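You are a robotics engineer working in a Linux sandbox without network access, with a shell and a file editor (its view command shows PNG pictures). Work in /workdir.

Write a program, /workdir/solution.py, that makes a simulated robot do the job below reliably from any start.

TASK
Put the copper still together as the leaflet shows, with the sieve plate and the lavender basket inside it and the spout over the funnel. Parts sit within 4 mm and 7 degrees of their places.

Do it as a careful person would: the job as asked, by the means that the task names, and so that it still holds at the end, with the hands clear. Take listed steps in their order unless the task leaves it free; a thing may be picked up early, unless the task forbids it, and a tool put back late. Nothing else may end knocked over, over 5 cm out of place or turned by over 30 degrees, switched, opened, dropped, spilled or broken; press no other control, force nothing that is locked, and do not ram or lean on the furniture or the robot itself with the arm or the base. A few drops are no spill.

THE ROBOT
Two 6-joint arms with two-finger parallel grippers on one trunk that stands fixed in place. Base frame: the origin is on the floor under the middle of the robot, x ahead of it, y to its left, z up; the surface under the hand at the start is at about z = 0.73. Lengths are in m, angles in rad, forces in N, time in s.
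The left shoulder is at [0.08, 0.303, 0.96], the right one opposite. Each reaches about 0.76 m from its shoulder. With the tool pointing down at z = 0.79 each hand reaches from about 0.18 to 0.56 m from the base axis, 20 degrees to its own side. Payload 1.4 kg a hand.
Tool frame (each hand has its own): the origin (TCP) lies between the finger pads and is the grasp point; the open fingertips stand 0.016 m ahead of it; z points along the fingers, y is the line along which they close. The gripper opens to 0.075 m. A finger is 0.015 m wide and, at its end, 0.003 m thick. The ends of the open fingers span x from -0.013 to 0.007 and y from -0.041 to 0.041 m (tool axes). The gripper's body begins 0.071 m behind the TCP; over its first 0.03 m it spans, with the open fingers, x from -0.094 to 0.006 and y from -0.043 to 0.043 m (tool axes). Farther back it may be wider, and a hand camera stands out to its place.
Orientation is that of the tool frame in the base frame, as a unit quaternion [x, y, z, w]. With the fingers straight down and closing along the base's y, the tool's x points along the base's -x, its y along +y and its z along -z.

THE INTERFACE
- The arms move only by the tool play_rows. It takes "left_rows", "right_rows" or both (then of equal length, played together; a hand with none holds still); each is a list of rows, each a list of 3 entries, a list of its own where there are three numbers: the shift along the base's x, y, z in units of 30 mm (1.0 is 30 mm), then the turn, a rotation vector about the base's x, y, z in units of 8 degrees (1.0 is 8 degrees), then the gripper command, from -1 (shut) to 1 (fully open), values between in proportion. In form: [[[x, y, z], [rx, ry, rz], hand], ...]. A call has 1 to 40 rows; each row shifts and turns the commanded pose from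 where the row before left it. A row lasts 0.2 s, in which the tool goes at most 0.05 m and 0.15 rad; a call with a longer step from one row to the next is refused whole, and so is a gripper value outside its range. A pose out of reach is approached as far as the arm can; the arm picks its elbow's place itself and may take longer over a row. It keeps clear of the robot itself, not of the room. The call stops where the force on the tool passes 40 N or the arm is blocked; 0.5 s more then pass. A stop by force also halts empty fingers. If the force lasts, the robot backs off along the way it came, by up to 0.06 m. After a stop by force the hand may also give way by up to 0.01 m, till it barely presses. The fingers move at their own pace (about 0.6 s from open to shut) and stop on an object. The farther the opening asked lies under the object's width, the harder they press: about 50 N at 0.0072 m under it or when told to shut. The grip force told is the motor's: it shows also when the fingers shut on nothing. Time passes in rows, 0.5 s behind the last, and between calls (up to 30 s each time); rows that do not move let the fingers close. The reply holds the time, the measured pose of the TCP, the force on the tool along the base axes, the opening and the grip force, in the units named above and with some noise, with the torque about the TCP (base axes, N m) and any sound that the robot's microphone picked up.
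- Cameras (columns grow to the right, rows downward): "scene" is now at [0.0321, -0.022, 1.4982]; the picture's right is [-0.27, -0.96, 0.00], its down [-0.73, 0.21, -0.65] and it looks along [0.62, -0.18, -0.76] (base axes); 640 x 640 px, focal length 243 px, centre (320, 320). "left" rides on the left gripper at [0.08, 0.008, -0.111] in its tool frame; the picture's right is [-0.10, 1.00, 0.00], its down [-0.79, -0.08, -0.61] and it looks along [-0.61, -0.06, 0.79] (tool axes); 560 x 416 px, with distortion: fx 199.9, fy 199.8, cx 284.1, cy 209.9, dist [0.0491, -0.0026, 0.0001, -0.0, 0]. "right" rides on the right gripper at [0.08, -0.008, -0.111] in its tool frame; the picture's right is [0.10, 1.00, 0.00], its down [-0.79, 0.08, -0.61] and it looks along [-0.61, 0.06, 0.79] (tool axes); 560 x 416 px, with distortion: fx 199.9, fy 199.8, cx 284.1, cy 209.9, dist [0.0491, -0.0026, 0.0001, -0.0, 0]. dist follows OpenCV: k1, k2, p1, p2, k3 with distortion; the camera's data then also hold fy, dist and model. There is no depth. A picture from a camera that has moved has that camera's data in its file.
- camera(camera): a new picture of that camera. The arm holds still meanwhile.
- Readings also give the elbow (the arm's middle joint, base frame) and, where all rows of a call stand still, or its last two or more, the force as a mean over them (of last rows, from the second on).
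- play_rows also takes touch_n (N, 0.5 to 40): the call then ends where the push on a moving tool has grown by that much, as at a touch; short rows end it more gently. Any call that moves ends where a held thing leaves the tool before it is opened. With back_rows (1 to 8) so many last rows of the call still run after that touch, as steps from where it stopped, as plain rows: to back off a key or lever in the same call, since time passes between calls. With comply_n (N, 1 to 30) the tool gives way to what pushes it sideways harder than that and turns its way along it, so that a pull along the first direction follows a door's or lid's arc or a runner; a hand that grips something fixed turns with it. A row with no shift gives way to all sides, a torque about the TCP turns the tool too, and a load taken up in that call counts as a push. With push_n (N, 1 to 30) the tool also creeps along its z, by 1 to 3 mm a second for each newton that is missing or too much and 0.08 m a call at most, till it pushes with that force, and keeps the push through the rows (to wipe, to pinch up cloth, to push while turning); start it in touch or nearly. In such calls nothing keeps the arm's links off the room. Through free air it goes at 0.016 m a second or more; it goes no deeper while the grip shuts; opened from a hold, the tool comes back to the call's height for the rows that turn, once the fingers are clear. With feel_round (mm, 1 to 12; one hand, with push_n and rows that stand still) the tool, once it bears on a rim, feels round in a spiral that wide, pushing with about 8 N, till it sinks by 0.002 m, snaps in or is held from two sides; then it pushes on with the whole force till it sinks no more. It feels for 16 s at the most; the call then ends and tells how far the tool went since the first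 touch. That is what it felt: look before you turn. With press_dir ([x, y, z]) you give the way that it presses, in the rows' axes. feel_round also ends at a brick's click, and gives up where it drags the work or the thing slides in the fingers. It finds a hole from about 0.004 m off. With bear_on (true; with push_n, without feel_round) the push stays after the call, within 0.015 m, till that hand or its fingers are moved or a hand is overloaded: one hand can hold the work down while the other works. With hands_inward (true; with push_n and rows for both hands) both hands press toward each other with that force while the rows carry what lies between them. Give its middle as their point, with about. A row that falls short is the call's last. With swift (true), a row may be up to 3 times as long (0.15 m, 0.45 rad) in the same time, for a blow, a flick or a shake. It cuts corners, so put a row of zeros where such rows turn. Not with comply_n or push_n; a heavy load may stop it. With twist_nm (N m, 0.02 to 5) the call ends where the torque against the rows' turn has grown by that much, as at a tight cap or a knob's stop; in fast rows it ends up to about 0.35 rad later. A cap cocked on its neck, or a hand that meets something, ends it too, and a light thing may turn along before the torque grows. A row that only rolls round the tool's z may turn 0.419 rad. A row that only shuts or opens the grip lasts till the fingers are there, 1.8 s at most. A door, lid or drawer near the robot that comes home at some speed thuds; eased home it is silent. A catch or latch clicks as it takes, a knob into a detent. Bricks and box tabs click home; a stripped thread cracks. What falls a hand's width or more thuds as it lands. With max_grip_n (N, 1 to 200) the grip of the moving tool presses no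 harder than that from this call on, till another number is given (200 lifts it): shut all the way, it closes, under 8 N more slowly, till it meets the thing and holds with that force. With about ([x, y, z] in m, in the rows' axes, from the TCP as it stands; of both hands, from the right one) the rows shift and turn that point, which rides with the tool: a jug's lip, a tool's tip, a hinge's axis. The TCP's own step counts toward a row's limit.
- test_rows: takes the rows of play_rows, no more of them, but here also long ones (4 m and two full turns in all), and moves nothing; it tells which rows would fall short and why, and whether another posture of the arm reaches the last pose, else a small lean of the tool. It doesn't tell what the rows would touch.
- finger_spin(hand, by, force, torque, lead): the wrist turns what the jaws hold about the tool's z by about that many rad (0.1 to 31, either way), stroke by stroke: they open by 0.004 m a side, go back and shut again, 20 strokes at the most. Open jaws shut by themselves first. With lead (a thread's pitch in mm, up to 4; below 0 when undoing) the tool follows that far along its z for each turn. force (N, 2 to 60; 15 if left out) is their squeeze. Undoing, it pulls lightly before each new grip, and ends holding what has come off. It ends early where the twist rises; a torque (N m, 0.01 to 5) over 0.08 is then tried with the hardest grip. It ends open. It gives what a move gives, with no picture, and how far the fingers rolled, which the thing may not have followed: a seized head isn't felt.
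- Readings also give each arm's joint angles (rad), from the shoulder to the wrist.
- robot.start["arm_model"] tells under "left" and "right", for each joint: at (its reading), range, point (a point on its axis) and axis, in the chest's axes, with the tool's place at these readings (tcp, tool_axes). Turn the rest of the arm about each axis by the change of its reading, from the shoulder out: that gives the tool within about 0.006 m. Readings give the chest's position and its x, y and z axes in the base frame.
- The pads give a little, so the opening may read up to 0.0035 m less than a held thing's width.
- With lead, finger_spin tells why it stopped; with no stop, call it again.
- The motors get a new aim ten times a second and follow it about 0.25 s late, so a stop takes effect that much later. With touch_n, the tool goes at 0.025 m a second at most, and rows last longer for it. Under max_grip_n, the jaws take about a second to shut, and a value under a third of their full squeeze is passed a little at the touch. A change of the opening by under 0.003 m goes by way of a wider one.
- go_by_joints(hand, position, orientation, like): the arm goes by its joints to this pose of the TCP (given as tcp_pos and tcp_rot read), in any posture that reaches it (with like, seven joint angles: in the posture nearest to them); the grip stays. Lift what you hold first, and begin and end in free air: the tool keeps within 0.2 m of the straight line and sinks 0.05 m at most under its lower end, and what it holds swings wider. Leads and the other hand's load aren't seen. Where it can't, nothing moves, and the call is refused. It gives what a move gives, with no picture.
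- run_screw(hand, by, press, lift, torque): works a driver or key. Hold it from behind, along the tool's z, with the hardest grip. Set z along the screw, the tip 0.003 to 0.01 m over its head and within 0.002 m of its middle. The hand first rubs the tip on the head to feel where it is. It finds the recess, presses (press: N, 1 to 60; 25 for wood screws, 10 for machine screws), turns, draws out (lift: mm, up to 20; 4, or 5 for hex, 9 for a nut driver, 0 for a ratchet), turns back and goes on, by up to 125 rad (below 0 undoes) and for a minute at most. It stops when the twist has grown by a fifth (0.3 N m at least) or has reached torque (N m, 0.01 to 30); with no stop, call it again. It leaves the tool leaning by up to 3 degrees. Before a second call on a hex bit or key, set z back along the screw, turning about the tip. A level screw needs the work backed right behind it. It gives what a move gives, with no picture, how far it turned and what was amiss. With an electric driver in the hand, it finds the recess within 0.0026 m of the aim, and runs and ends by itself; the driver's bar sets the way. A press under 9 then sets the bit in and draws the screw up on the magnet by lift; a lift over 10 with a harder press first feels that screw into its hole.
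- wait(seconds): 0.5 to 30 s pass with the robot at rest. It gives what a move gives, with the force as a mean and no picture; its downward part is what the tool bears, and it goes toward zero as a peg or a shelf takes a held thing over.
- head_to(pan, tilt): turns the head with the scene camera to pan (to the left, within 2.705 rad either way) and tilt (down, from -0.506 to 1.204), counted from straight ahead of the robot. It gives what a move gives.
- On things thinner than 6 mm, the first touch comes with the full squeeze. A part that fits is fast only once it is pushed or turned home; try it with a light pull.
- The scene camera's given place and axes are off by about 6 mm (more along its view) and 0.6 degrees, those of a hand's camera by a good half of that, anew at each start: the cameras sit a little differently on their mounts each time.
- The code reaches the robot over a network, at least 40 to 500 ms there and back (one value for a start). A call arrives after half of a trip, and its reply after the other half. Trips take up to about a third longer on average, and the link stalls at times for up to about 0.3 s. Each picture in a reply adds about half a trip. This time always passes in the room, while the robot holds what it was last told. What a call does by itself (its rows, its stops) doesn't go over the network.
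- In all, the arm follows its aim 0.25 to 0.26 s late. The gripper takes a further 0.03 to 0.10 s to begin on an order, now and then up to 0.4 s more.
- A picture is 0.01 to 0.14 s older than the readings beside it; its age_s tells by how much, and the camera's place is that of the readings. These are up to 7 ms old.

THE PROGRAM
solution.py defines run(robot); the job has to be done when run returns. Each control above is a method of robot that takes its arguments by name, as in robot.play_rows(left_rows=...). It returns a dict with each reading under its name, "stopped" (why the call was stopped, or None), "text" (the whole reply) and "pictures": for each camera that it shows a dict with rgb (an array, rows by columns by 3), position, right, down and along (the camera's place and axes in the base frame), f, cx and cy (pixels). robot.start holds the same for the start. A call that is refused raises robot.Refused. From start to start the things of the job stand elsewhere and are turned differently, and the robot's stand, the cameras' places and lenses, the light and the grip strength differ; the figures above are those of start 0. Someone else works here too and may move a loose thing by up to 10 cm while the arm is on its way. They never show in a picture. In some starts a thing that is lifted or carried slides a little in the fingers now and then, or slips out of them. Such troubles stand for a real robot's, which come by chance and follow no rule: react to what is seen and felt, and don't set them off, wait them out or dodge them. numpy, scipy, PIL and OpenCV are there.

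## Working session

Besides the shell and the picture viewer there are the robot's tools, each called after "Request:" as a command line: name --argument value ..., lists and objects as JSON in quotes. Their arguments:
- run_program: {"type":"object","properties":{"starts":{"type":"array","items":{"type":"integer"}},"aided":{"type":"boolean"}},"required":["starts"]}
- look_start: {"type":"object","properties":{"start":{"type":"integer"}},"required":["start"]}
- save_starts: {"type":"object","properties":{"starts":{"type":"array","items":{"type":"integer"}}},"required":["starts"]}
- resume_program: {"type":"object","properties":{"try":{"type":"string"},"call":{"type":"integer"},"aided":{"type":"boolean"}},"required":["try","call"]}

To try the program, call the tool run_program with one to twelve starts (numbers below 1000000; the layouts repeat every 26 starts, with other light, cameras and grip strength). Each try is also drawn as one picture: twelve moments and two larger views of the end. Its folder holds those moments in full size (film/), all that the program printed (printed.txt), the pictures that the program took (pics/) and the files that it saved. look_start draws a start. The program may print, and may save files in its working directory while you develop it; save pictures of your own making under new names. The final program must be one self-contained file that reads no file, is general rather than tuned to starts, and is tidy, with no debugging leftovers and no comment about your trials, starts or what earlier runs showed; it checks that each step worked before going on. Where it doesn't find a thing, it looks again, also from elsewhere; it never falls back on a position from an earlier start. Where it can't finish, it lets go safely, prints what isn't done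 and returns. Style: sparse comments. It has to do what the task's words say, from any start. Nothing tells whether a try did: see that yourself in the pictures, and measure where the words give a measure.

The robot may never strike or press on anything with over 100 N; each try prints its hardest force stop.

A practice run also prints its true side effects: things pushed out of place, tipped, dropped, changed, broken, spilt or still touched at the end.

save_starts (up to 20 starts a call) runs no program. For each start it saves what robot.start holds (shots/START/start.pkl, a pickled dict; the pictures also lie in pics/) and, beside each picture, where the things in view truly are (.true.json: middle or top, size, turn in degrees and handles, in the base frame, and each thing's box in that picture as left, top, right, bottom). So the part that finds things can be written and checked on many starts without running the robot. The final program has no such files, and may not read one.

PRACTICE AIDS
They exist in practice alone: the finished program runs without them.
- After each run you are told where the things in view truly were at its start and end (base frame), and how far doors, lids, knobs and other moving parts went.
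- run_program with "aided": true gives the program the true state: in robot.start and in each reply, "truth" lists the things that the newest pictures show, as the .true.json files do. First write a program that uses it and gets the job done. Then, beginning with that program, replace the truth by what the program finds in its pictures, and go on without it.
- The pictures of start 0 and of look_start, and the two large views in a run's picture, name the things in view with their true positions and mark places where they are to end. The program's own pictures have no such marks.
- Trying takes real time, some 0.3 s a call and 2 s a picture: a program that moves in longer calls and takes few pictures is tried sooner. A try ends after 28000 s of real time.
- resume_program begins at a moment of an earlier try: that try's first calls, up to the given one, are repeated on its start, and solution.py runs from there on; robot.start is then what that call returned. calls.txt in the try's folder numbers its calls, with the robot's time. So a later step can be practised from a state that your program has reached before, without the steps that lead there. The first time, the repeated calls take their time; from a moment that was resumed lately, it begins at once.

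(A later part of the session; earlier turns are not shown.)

View /workdir/pics/a.png

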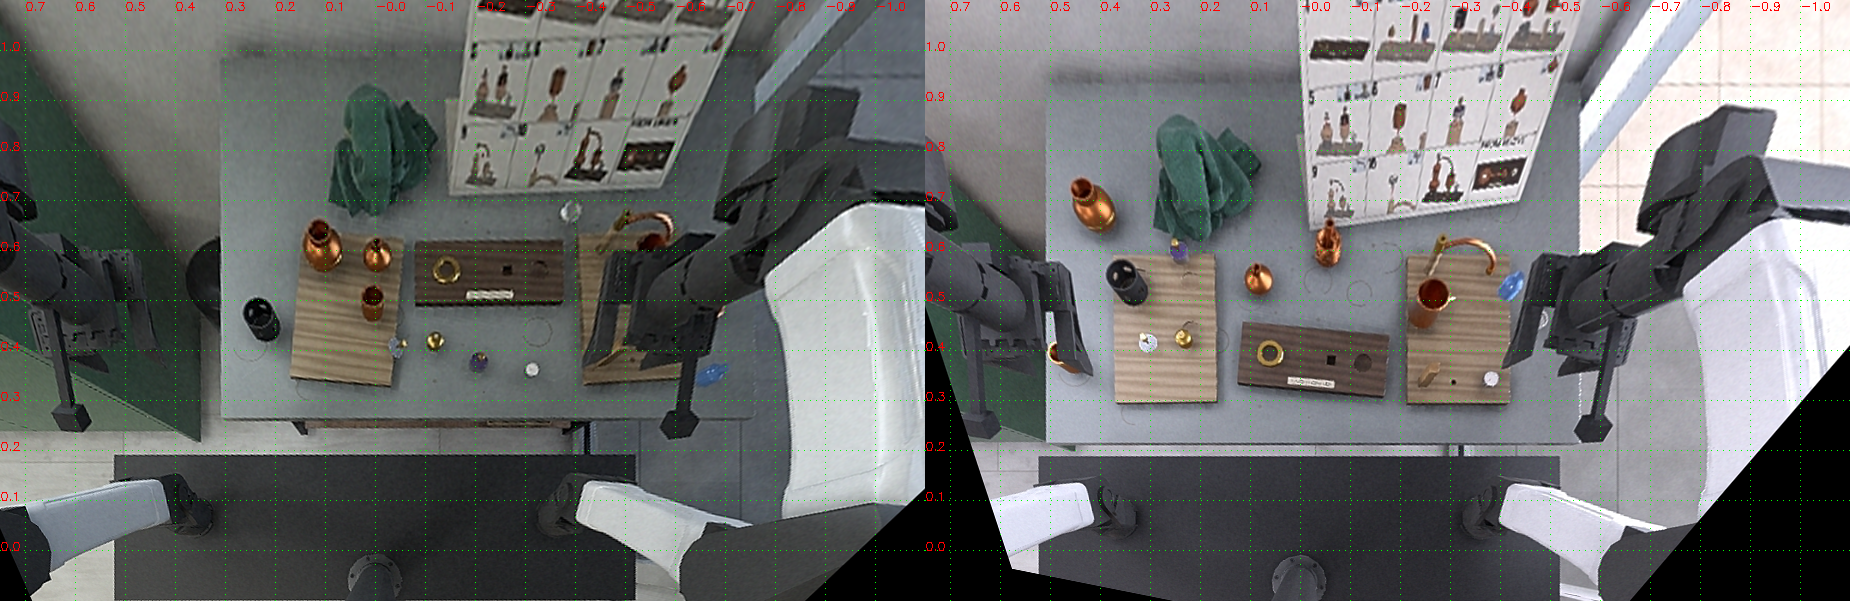

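```bash
cd /workdir; ls; ls src dev runs; cat src/a_geom.py
```

```text
dev
lay.py
pics
runs
shots
solution.py
src
start0
dev:
__pycache__
calib0.py
colours.pkl
colours.py
core.py
crops.py
errfit.py
errfit2.py
errfit3.py
ex.py
fit1.pkl
fitfinger.py
fitshape.py
gr.py
info1.pkl
kin0.py
mont.py
ov.py
ov2.py
room.py
sfm.py
shapes0.py
show.py

runs:
002_start1
004_start0
005_start0
006_start0
006_start13
006_start15
007_start0
007_start13
007_start14
007_start15
007_start16
007_start17
007_start19
008_start0
009_start0
010_start0

src:
a_geom.py
b_arm.py
d_view.py
e_belief.py
"""Assembles the copper still: model-based vision, self-calibration, regrasp planning and guarded insertion."""
import functools
import itertools

import cv2
import numpy as np
from scipy.spatial import ConvexHull, cKDTree

cv2.setNumThreads(1)
MM, DEG = 1e-3, np.pi / 180
X, Y, Z = np.eye(3)
TABLE = 0.73
norm = np.linalg.norm


# ---------------------------------------------------------------- geometry

def rot(vector):
    return cv2.Rodrigues(np.asarray(vector, float))[0]


def rotvec(R):
    axis = np.array([R[2, 1] - R[1, 2], R[0, 2] - R[2, 0], R[1, 0] - R[0, 1]]) / 2
    sine, cosine = norm(axis), (R[0, 0] + R[1, 1] + R[2, 2] - 1) / 2
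    if sine < 1e-6:
        return axis if cosine > 0 else cv2.Rodrigues(np.ascontiguousarray(R[:3, :3]))[0].ravel()
    return axis * np.arctan2(sine, cosine) / sine


def turns(axis, angles):
    """Rotation matrices about the x, y or z axis (0, 1, 2) for an array of angles."""
    c, s = np.cos(angles), np.sin(angles)
    i, j = (axis + 1) % 3, (axis + 2) % 3
    R = np.zeros(np.shape(angles) + (3, 3))
    R[..., axis, axis], R[..., i, i], R[..., j, j], R[..., i, j], R[..., j, i] = 1, c, c, -s, s
    return R


def frame(p=(0, 0, 0), R=np.eye(3)):
    T = np.zeros(np.broadcast_shapes(np.shape(p)[:-1], np.shape(R)[:-2]) + (4, 4))
    T[..., :3, :3], T[..., :3, 3], T[..., 3, 3] = R, p, 1
    return T


def flat(x, y, z, yaw=0.0):
    return frame((x, y, z), turns(2, yaw))


def inv(T):
    R = np.swapaxes(T[..., :3, :3], -1, -2)
    return frame(-(R @ T[..., :3, 3:])[..., 0], R)


def apply(T, points):
    return points @ np.swapaxes(T[..., :3, :3], -1, -2) + (T[..., None, :3, 3] if T.ndim > 2 else T[:3, 3])


def shifted(T, by):
    return frame(T[..., :3, 3] + by, T[..., :3, :3])


def nudged(T, twist):
    return frame(T[:3, 3] + twist[:3], rot(twist[3:]) @ T[:3, :3])


def difference(A, B):
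    return np.r_[A[:3, 3] - B[:3, 3], rotvec(A[:3, :3] @ B[:3, :3].T)]


def unit(v):
    return v / (norm(v, axis=-1, keepdims=True) + 1e-12)


def cross(a, b):
    return a[..., [1, 2, 0]] * b[..., [2, 0, 1]] - a[..., [2, 0, 1]] * b[..., [1, 2, 0]]


def dot(a, b):
    return np.einsum('...i,...i->...', a, b)


def skew(v):
    return np.array([[0, -v[2], v[1]], [v[2], 0, -v[0]], [-v[1], v[0], 0]])


def lever(p):
    """Turns a twist about the point p into a twist about the origin."""
    A = np.eye(6)
    A[:3, 3:] = skew(p)
    return A


def aligning(a, b):
    """The smallest rotation that takes the direction a to b."""
    axis = cross(a, b)
    if norm(axis) < 1e-9:
        return np.eye(3) if a @ b > 0 else rot(np.pi * unit(cross(a, a[[1, 2, 0]] + 0.1 * X)))
    return rot(unit(axis) * np.arctan2(norm(axis), a @ b))


def tilt_of(T):
    return np.arccos(np.clip(T[..., 2, 2], -1, 1))


def yaw_of(T):
    return np.arctan2(T[..., 1, 0] - T[..., 0, 1], T[..., 0, 0] + T[..., 1, 1])


def wrap(angle, period=2 * np.pi):
    return (angle + period / 2) % period - period / 2


def spread(lengths, step):
    """Evenly spaced samples on several curves: the curve of each sample and its fraction along it."""
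    counts = np.ceil(np.asarray(lengths) / step).astype(int)
    which = np.repeat(np.arange(len(counts)), counts)
    return which, (np.arange(len(which)) - (np.cumsum(counts) - counts)[which] + 0.5) / counts[which]


def segment_distance(points, a, b):
    """Distances from points (..., n, 3) to segments (..., m, 3), as (..., n, m)."""
    d, p = (b - a)[..., None, :, :], points[..., None, :] - a[..., None, :, :]
    t = np.clip(dot(p, d) / (dot(d, d) + 1e-12), 0, 1)
    return norm(p - t[..., None] * d, axis=-1)


ANY, COPPER, BRASS, BLUE, PURPLE, BLACK, WHITE, STEEL, PINE, WALNUT, GREY = range(11)


def edge_rows(point, tangent, side, lift, near, far, tag):
    """Edge samples: place, direction, the side facing away from colour `near`, a way off the surface, colours."""
    rows = np.empty((len(point), 15))
    rows[:, :3], rows[:, 3:6], rows[:, 6:9], rows[:, 9:12] = point, tangent, side, lift
    rows[:, 12], rows[:, 13], rows[:, 14] = near, far, tag
    return rows


class Lathe:
    """A solid of revolution. Profile in mm, from the bottom outwards and up; a third entry changes the colour."""

    def __init__(self, profile, at=(0, 0, 0), vague=()):
        self.at, self.vague = np.array(at) * MM, list(vague)
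        self.rz = np.array([p[:2] for p in profile], float) * MM
        self.colour = np.array(list(itertools.accumulate(profile[:-1], lambda c, p: p[2] if p[2:] else c, initial=0))[1:])
        self.length = norm(np.diff(self.rz, axis=0), axis=1)
        self.along = np.diff(self.rz, axis=0) / self.length[:, None]
        self.normal = self.along[:, ::-1] * (1, -1)
        self.offset = dot(self.normal, self.rz[:-1])

    @staticmethod
    def swept(rz, phi):
        return np.stack([rz[:, 0] * np.cos(phi), rz[:, 0] * np.sin(phi), rz[:, 1]], 1)

    def edges(self, eye, step):
        eye = eye - self.at
        rho, phi0 = np.hypot(*eye[:2]) + 1e-9, np.arctan2(eye[1], eye[0])
        cosine = (self.offset - self.normal[:, 1] * eye[2]) / (self.normal[:, 0] * rho + 1e-12)
        k, t = spread(self.length * (abs(cosine) < 1) * (self.length > 0.4 * step), step)
        phi = phi0 + np.r_[np.arccos(cosine[k]), -np.arccos(cosine[k])]
        k, t = np.tile(k, 2), np.tile(t, 2)
        out = self.swept(self.normal[k], phi)
        flanks = edge_rows(self.swept(self.rz[k] + self.along[k] * (t * self.length[k])[:, None], phi) + self.at,
                           self.swept(self.along[k], phi), out, out, self.colour[k], ANY, k + t)
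        radii = self.rz[1:-1, 0].copy()
        radii[[v - 1 for v in self.vague]] = 0
        k, t = spread(2 * np.pi * radii, step)
        phi = phi0 + 2 * np.pi * t
        point = self.swept(self.rz[k + 1], phi)
        n0, n1 = self.swept(self.normal[k], phi), self.swept(self.normal[k + 1], phi)
        front0, front1 = dot(n0, eye - point) > 0, dot(n1, eye - point) > 0
        c0, c1 = self.colour[k], self.colour[k + 1]
        both = front0 & front1
        keep = (both & ((dot(n0, n1) < 0.6) | (c0 != c1))) | (
            (front0 != front1) & (dot(self.normal[k], self.along[k + 1]) < 0))
        side = np.where(both[:, None], self.swept(self.along[k] + self.along[k + 1], phi), n0 + n1)
        rims = edge_rows(point + self.at, np.stack([-np.sin(phi), np.cos(phi), 0 * phi], 1), side, unit(n0 + n1),
                         np.where(front0, c0, c1), np.where(both, c1, ANY), k + 1)
        return np.vstack([flanks, rims[keep]])

    def hides(self, eye, points):
        o, d = eye - self.at, points - eye
        nr, nz = self.normal.T
        c, dz = self.offset - nz * o[2], nz * d[:, 2:]
        dd, od, oo = dot(d[:, :2], d[:, :2])[:, None], (d[:, :2] @ o[:2])[:, None], o[:2] @ o[:2]
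        a, b = nr ** 2 * dd - dz ** 2 + 1e-18, nr ** 2 * od + dz * c
        disc = c * c * dd + 2 * c * dz * od + dz * dz * oo - nr ** 2 * (oo * dd - od * od)
        root = abs(nr) * np.sqrt(np.maximum(disc, 0))
        t = np.array([-b - root, -b + root]) / a
        r = np.sqrt(np.maximum(oo + t * (2 * od + t * dd), 0)) - self.rz[:-1, 0]
        z = o[2] + t * d[:, 2:] - self.rz[:-1, 1]
        s = r * self.along[:, 0] + z * self.along[:, 1]
        return ((t > 0) & (t < 1) & (s >= 0) & (s <= self.length) & (abs(r * nr + z * nz) < 1e-6)).any((0, 2))

    def cloud(self, step):
        k, t = spread(self.length, step)
        rz = np.vstack([self.rz[k] + self.along[k] * (t * self.length[k])[:, None], self.rz[1:-1]])
        k, t = spread(2 * np.pi * rz[:, 0], step)
        return self.swept(rz[k], 2 * np.pi * t) + self.at


class Hull:
    """A convex solid from its corners in mm."""

    def __init__(self, corners, colour, crease=0.6):
        self.corners, self.colour, self.crease = np.array(corners, float) * MM, colour, crease
        hull = ConvexHull(self.corners)
        self.triangles, planes = hull.simplices, hull.equations
        self.planes = planes[np.unique(planes.round(6), axis=0, return_index=True)[1]]
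        pairs = [(f, g) for f, near in enumerate(hull.neighbors) for g in near
                 if f < g and planes[f, :3] @ planes[g, :3] < 0.99999]
        self.ends = np.array([np.intersect1d(*hull.simplices[[f, g]]) for f, g in pairs])
        self.faces = planes[np.array(pairs), :3]

    def edges(self, eye, step):
        a, b = self.corners[self.ends.T]
        front = dot(self.faces, (eye - a)[:, None]) > 0
        both = front.all(1)
        keep = np.where(both, dot(self.faces[:, 0], self.faces[:, 1]) < self.crease, front.any(1))
        k, t = spread(norm(b - a, axis=1) * keep, step)
        out = unit(self.faces.sum(1))[k]
        side = np.where(both[k, None], (self.faces[:, 1] - self.faces[:, 0])[k], out)
        return edge_rows(a[k] + (b - a)[k] * t[:, None], unit(b - a)[k], side, out, self.colour,
                         np.where(both[k], self.colour, ANY), k + t)

    def hides(self, eye, points):
        rate = (points - eye) @ self.planes[:, :3].T
        t = -(self.planes[:, :3] @ eye + self.planes[:, 3]) / (rate + 1e-15)
        return np.where(rate < 0, t, 0).max(1, initial=0) < np.where(rate >= 0, t, 1).min(1, initial=1)

    def distance(self, points):
        return (points @ self.planes[:, :3].T + self.planes[:, 3]).max(-1)

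    def cloud(self, step):
        points = []
        for a, b, c in self.corners[self.triangles]:
            a, b, c = max([(a, b, c), (b, c, a), (c, a, b)], key=lambda t: -norm(t[1] - t[2]))
            for s in np.linspace(0, 1, int(max(norm(b - a), norm(c - a)) / step) + 2):
                points.append(np.linspace(a + s * (b - a), a + s * (c - a), int(s * norm(b - c) / step) + 2))
        return np.vstack(points)


def box(x, y, z, colour):
    return Hull(list(itertools.product(x, y, z)), colour)


class Tube:
    """A round tube along a path in mm."""

    def __init__(self, path, radius, colour):
        self.path, self.radius, self.colour = np.array(path, float) * MM, radius * MM, colour

    def samples(self, step):
        d = np.diff(self.path, axis=0)
        k, t = spread(norm(d, axis=1), step)
        return self.path[k] + d[k] * t[:, None], unit(d)[k], k + t

    def edges(self, eye, step):
        centre, tangent, tag = self.samples(step)
        out = unit(cross(tangent, eye - centre))
        return np.vstack([edge_rows(centre + s * self.radius * out, tangent, s * out, s * out, self.colour, ANY, tag)
                          for s in (1, -1)])

    def hides(self, eye, points):
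        centres = self.samples(0.7 * self.radius)[0]
        return segment_distance(centres, np.broadcast_to(eye, points.shape), points).min(0) < self.radius

    def cloud(self, step):
        centre, tangent, _ = self.samples(step)
        u = unit(cross(tangent, Y + 0.01 * X))
        v = cross(tangent, u)
        return np.vstack([centre + self.radius * (np.cos(a) * u + np.sin(a) * v) for a in np.arange(8) * np.pi / 4])


class Mark:
    """A closed outline on a level face, anticlockwise in mm: the rim of a hole or a label."""

    def __init__(self, outline, z, inside, outside):
        self.path = np.array([(*p, z) for p in list(outline) + [outline[0]]], float) * MM
        self.inside, self.outside = inside, outside

    def edges(self, eye, step):
        d = np.diff(self.path, axis=0)
        run = np.r_[0, np.cumsum(norm(d, axis=1))]
        place = np.interp(spread(run[-1:], step)[1] * run[-1], run, np.arange(len(run)))
        k = place.astype(int)
        return edge_rows(self.path[k] + d[k] * (place - k)[:, None], unit(d)[k], cross(unit(d)[k], Z), Z,
                         self.inside, self.outside, place)

    def hides(self, eye, points):
        return np.zeros(len(points), bool)

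    def cloud(self, step):
        return self.path


def circle(x, y, r):
    return [(x + r * np.cos(a), y + r * np.sin(a)) for a in np.arange(48) * np.pi / 24]


def rectangle(x, y, a, b):
    return [(x - a, y - b), (x + a, y - b), (x + a, y + b), (x - a, y + b)]


def thinned(points, step):
    return points[np.unique(np.floor(points / step).astype(int), axis=0, return_index=True)[1]]


class Shape:
    def __init__(self, *pieces, step=3 * MM):
        self.pieces = pieces
        self.cloud = thinned(np.vstack([p.cloud(step) for p in pieces]), 0.8 * step)
        self.centre = (self.cloud.min(0) + self.cloud.max(0)) / 2
        self.radius = norm(self.cloud - self.centre, axis=1).max() + step / 2
        self.corners = self.cloud[ConvexHull(self.cloud).vertices]

    def hides(self, eye, points):
        hidden = np.zeros(len(points), bool)
        near = np.flatnonzero(segment_distance(self.centre[None], np.broadcast_to(eye, points.shape), points)[0]
                              < self.radius)
        if len(near):
            hidden[near] = np.any([p.hides(eye, points[near]) for p in self.pieces], 0)
        return hidden

    def edges(self, eye, step):
        parts = [p.edges(eye, step) for p in self.pieces]
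        rows = np.vstack(parts)
        rows[:, 14] += 100 * np.repeat(np.arange(len(parts)), [len(p) for p in parts])
        return rows[~self.hides(eye, rows[:, :3] + 0.25 * MM * rows[:, 9:12])]
```

```bash
cd /workdir; cat src/b_arm.py; cat src/d_view.py
```

```text
# ---------------------------------------------------------------- the arms

HANDS = {'left': 1, 'right': -1}
DOWN = np.diag([-1.0, 1.0, -1.0])
UPPER_ARM, FOREARM, WRIST, TOOL = 0.264, np.array([0.245, 0, 0.06]), 0.074, np.array([0.044, 0, 0.1663])
LOWEST = np.array([-2.5, -1.53, 0.035, -1.535, -1.535, -2.059])
HIGHEST = np.array([2.5, 2.05, 3.05, 1.535, 1.535, 2.059])
OPEN = 0.075


def other(hand):
    return 'left' if hand == 'right' else 'right'


def root(hand):
    return np.array([0.06, 0.3 * HANDS[hand], 0.96])


def chain(hand, q):
    """For joint angles (..., 6): a point on each joint's axis, the axes and the tool's pose."""
    swing = turns(2, q[..., 0])
    shoulder = root(hand) + 0.02 * swing[..., 0]
    elbow = shoulder + UPPER_ARM * (swing @ turns(1, q[..., 1]))[..., 2]
    pitch = elbow + swing @ turns(1, q[..., 1] + q[..., 2] - np.pi / 2) @ FOREARM
    link = swing @ turns(1, q[..., 1:4].sum(-1) - np.pi)
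    wrist = pitch - WRIST * link[..., 2]
    flange = link @ turns(0, q[..., 4])
    R = flange @ turns(2, q[..., 5]) @ DOWN
    points = np.stack([root(hand) + 0 * wrist, shoulder, elbow, pitch, wrist, wrist], -2)
    axes = np.stack([swing[..., 2], swing[..., 1], swing[..., 1], swing[..., 1], link[..., 0], flange[..., 2]], -2)
    return points, axes, frame(wrist + R @ TOOL, R)


def forward(hand, q):
    return chain(hand, q)[2]


def inverse(hand, T):
    """Joint angles for tool poses (..., 4, 4) and how far they are from the nearest limit (below 0: out of reach)."""
    wrist = T[..., :3, 3] - T[..., :3, :3] @ TOOL - root(hand)
    swing = np.arctan2(wrist[..., 1], wrist[..., 0])
    M = turns(2, -swing) @ T[..., :3, :3] @ DOWN
    pitch = np.arctan2(M[..., 0, 2], M[..., 2, 2])
    r = np.hypot(wrist[..., 0], wrist[..., 1]) - 0.02 + WRIST * np.sin(pitch)
    z = wrist[..., 2] + WRIST * np.cos(pitch)
    fore = norm(FOREARM)
    cosine = (r * r + z * z - UPPER_ARM ** 2 - fore ** 2) / (2 * UPPER_ARM * fore)
    bend = np.arccos(np.clip(cosine, -1, 1))
    shoulder = np.arctan2(r, z) - np.arctan2(fore * np.sin(bend), UPPER_ARM + fore * np.cos(bend))
    elbow = bend + np.arctan2(FOREARM[2], FOREARM[0])
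    q = np.stack([swing, shoulder, elbow, pitch + np.pi - shoulder - elbow,
                  -np.arcsin(np.clip(M[..., 1, 2], -1, 1)), np.arctan2(M[..., 1, 0], M[..., 1, 1])], -1)
    return q, np.minimum(np.minimum(q - LOWEST, HIGHEST - q).min(-1), (bend - 0.25) / 2)


def sag(hand, q):
    """Gravity's torque on joints 2 to 6, one column each."""
    points, axes, T = chain(hand, q)
    torque = dot(cross(points[4] + T[:3, :3] @ (0.01, 0, 0.06) - points, -Z), axes)
    for j, mass in enumerate((0.6, 0.5, 0.3)):
        torque[:j + 2] += mass * dot(cross(points[j + 1:j + 3].mean(0) - points, -Z), axes)[:j + 2]
    return np.diag(torque)[:, 1:]


def pointing(azimuth, lean):
    """The tool leaning away from straight down towards an azimuth, its fingers closing level."""
    return turns(2, azimuth) @ turns(1, -np.asarray(lean)) @ DOWN


def camera_mount(side):
    axes = np.array([[-0.0973 * side, 0.9953, 0], [-0.7877, -0.0769 * side, -0.6113], [-0.6084, -0.0597 * side, 0.7914]])
    u, _, v = np.linalg.svd(axes.T)
    return frame((0.080, 0.008 * side, -0.1113), u @ v)


MOUNT = {hand: camera_mount(side) for hand, side in HANDS.items()}


# ---------------------------------------------------------------- pictures

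GLARE = 0.4  # pixels by which the bright side of an edge spreads over the dark one


class View:
    """One picture with its lens, and the camera pose that is believed for it."""

    def __init__(self, name, picture):
        self.name, self.rgb = name, np.ascontiguousarray(picture['rgb'][..., :3], np.uint8)
        u, _, v = np.linalg.svd(np.array([picture['right'], picture['down'], picture['along']], float).T)
        self.told = self.pose = frame(picture['position'], u @ v)
        self.f = np.array([picture['f'], picture.get('fy', picture['f'])], float)
        self.c = np.array([picture['cx'], picture['cy']], float)
        self.k = np.array(picture.get('dist', (0, 0)), float)[:2]
        self.size = np.array(self.rgb.shape[1::-1])
        self.q, self.width, self.blockers = {}, {}, []

    def project(self, points):
        """Pixels of world points, and whether they lie in the picture."""
        p = (points - self.pose[:3, 3]) @ self.pose[:3, :3]
        x = p[..., :2] / np.maximum(p[..., 2:], 1e-3)
        r2 = np.minimum(dot(x, x), 4)[..., None]
        pixels = x * (1 + r2 * (self.k[0] + r2 * self.k[1])) * self.f + self.c
        return pixels, (p[..., 2] > 0.02) & (pixels > 3).all(-1) & (pixels < self.size - 4).all(-1)

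    def slope(self, points):
        """How the pixels of world points move with them, (n, 2, 3)."""
        p = (points - self.pose[:3, 3]) @ self.pose[:3, :3]
        x = p[:, :2] / p[:, 2:]
        r2 = dot(x, x)[:, None, None]
        lens = (1 + r2 * (self.k[0] + r2 * self.k[1])) * np.eye(2) \
            + 2 * (self.k[0] + 2 * r2 * self.k[1]) * x[:, :, None] * x[:, None]
        pinhole = np.concatenate([np.broadcast_to(np.eye(2), lens.shape), -x[:, :, None]], 2) / p[:, 2:, None]
        return self.f[:, None] * lens @ pinhole @ self.pose[:3, :3].T

    def may_show(self, shape, T):
        towards = apply(T, shape.centre) - self.pose[:3, 3]
        distance = norm(towards)
        if distance < 1.2 * shape.radius:
            return True
        off_axis = np.arccos(towards @ self.pose[:3, 2] / distance)
        return off_axis < 1.05 + np.arcsin(shape.radius / distance) and shape.radius * self.f[0] > 4 * distance

    def hidden(self, points, skip=None):
        hidden = np.zeros(len(points), bool)
        for name, shape, T in self.blockers:
            if name != skip and len(points):
                back = inv(T)
                hidden |= shape.hides(apply(back, self.pose[:3, 3]), apply(back, points))
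        return hidden


class Outline:
    """The edges of a shape as a view should show them, and the picture's edges found near them."""

    def __init__(self, view, shape, T, name=None, spacing=2.5):
        eye = view.pose[:3, 3]
        self.view, self.range = view, norm(apply(T, shape.centre) - eye)
        step = max(spacing * self.range / view.f[0], shape.radius / 40)
        rows = shape.edges(apply(inv(T), eye), step)
        points = apply(T, rows[:, :3])
        keep = view.project(points)[1]
        keep[keep] = ~view.hidden(points[keep] + 0.4 * MM * rows[keep, 9:12] @ T[:3, :3].T, name)
        rows, points = rows[keep], points[keep]
        slope = view.slope(points)
        tangent = (slope @ (rows[:, 3:6] @ T[:3, :3].T)[..., None])[..., 0]
        side = (slope @ (rows[:, 6:9] @ T[:3, :3].T)[..., None])[..., 0]
        normal = unit(tangent[:, ::-1] * (1, -1))
        self.normal = normal * np.where(dot(normal, side) < 0, -1, 1)[:, None]
        self.rows, self.points, self.pixels = rows, points, view.project(points)[0]
        self.weight = np.minimum(norm(tangent, axis=1) * step / spacing, 1)
        pull = np.einsum('ni,nij->nj', self.normal, slope)
        self.jacobian = np.hstack([pull, cross(points, pull)])

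    def __len__(self):
        return len(self.points)

    def search(self, reach, count=4):
        """Keeps the strongest edges across each sample within `reach` pixels, with their plausibility."""
        offsets = np.arange(-reach - 0.5, reach + 0.6, 0.5)
        at = (self.pixels[:, None] + self.normal[:, None] * offsets[:, None]).astype(np.float32)
        gx, gy = (cv2.remap(g, at, None, cv2.INTER_CUBIC) for g in gradients(self.view))
        nx, ny = self.normal.T[:, :, None, None].astype(np.float32)
        across, along = norm(gx * nx + gy * ny, axis=2), norm(gy * nx - gx * ny, axis=2)
        before, middle, after = across[:, :-2], across[:, 1:-1], across[:, 2:]
        strength = np.maximum(middle - 1.5 * along[:, 1:-1], 0) * (middle > before) * (middle >= after)
        best = np.argsort(-strength / (1 + abs(offsets[1:-1]) / reach), axis=1)[:, :count]
        before, middle, after, strength = (np.take_along_axis(a, best, 1) for a in (before, middle, after, strength))
        self.found = offsets[1:-1][best] + 0.25 * np.clip((after - before) / (2 * middle - before - after + 1e-6), -2, 2)
        at = self.pixels[:, None] + self.normal[:, None] * self.found[..., None]
        near, far = (cv2.remap(self.view.rgb, (at + s * self.normal[:, None]).astype(np.float32), None,
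                               cv2.INTER_LINEAR).astype(int) for s in (-1.5, 1.5))
        self.found += GLARE * (far - near).sum(2) / ((far + near).sum(2) + 3)
        self.trust = strength / (strength + 6) * self.colour_fit(near, far)
        return self

    def colour_fit(self, near, far):
        return 1.0

    def match(self, moved, blur):
        """For samples moved by so many pixels: how sure each has an edge, and how far on that edge lies."""
        miss = self.found - moved[:, None]
        share = self.trust * np.exp(-0.5 * (miss / np.reshape(blur, (-1, 1))) ** 2)
        total = share.sum(1)
        return self.weight * total / (total + 0.15), (share * miss).sum(1) / (total + 1e-9)

    def support(self, moved=0.0, blur=0.8):
        return self.match(moved + np.zeros(len(self)), blur)[0].sum() / (self.weight.sum() + 1e-9)


@functools.lru_cache(8)
def gradients(view):
    image = view.rgb.astype(np.float32)
    image = cv2.GaussianBlur(image + 0.7 * (image - image.mean(2, keepdims=True)), (0, 0), 0.5)
    return cv2.Scharr(image, -1, 1, 0) / 32, cv2.Scharr(image, -1, 0, 1) / 32
```

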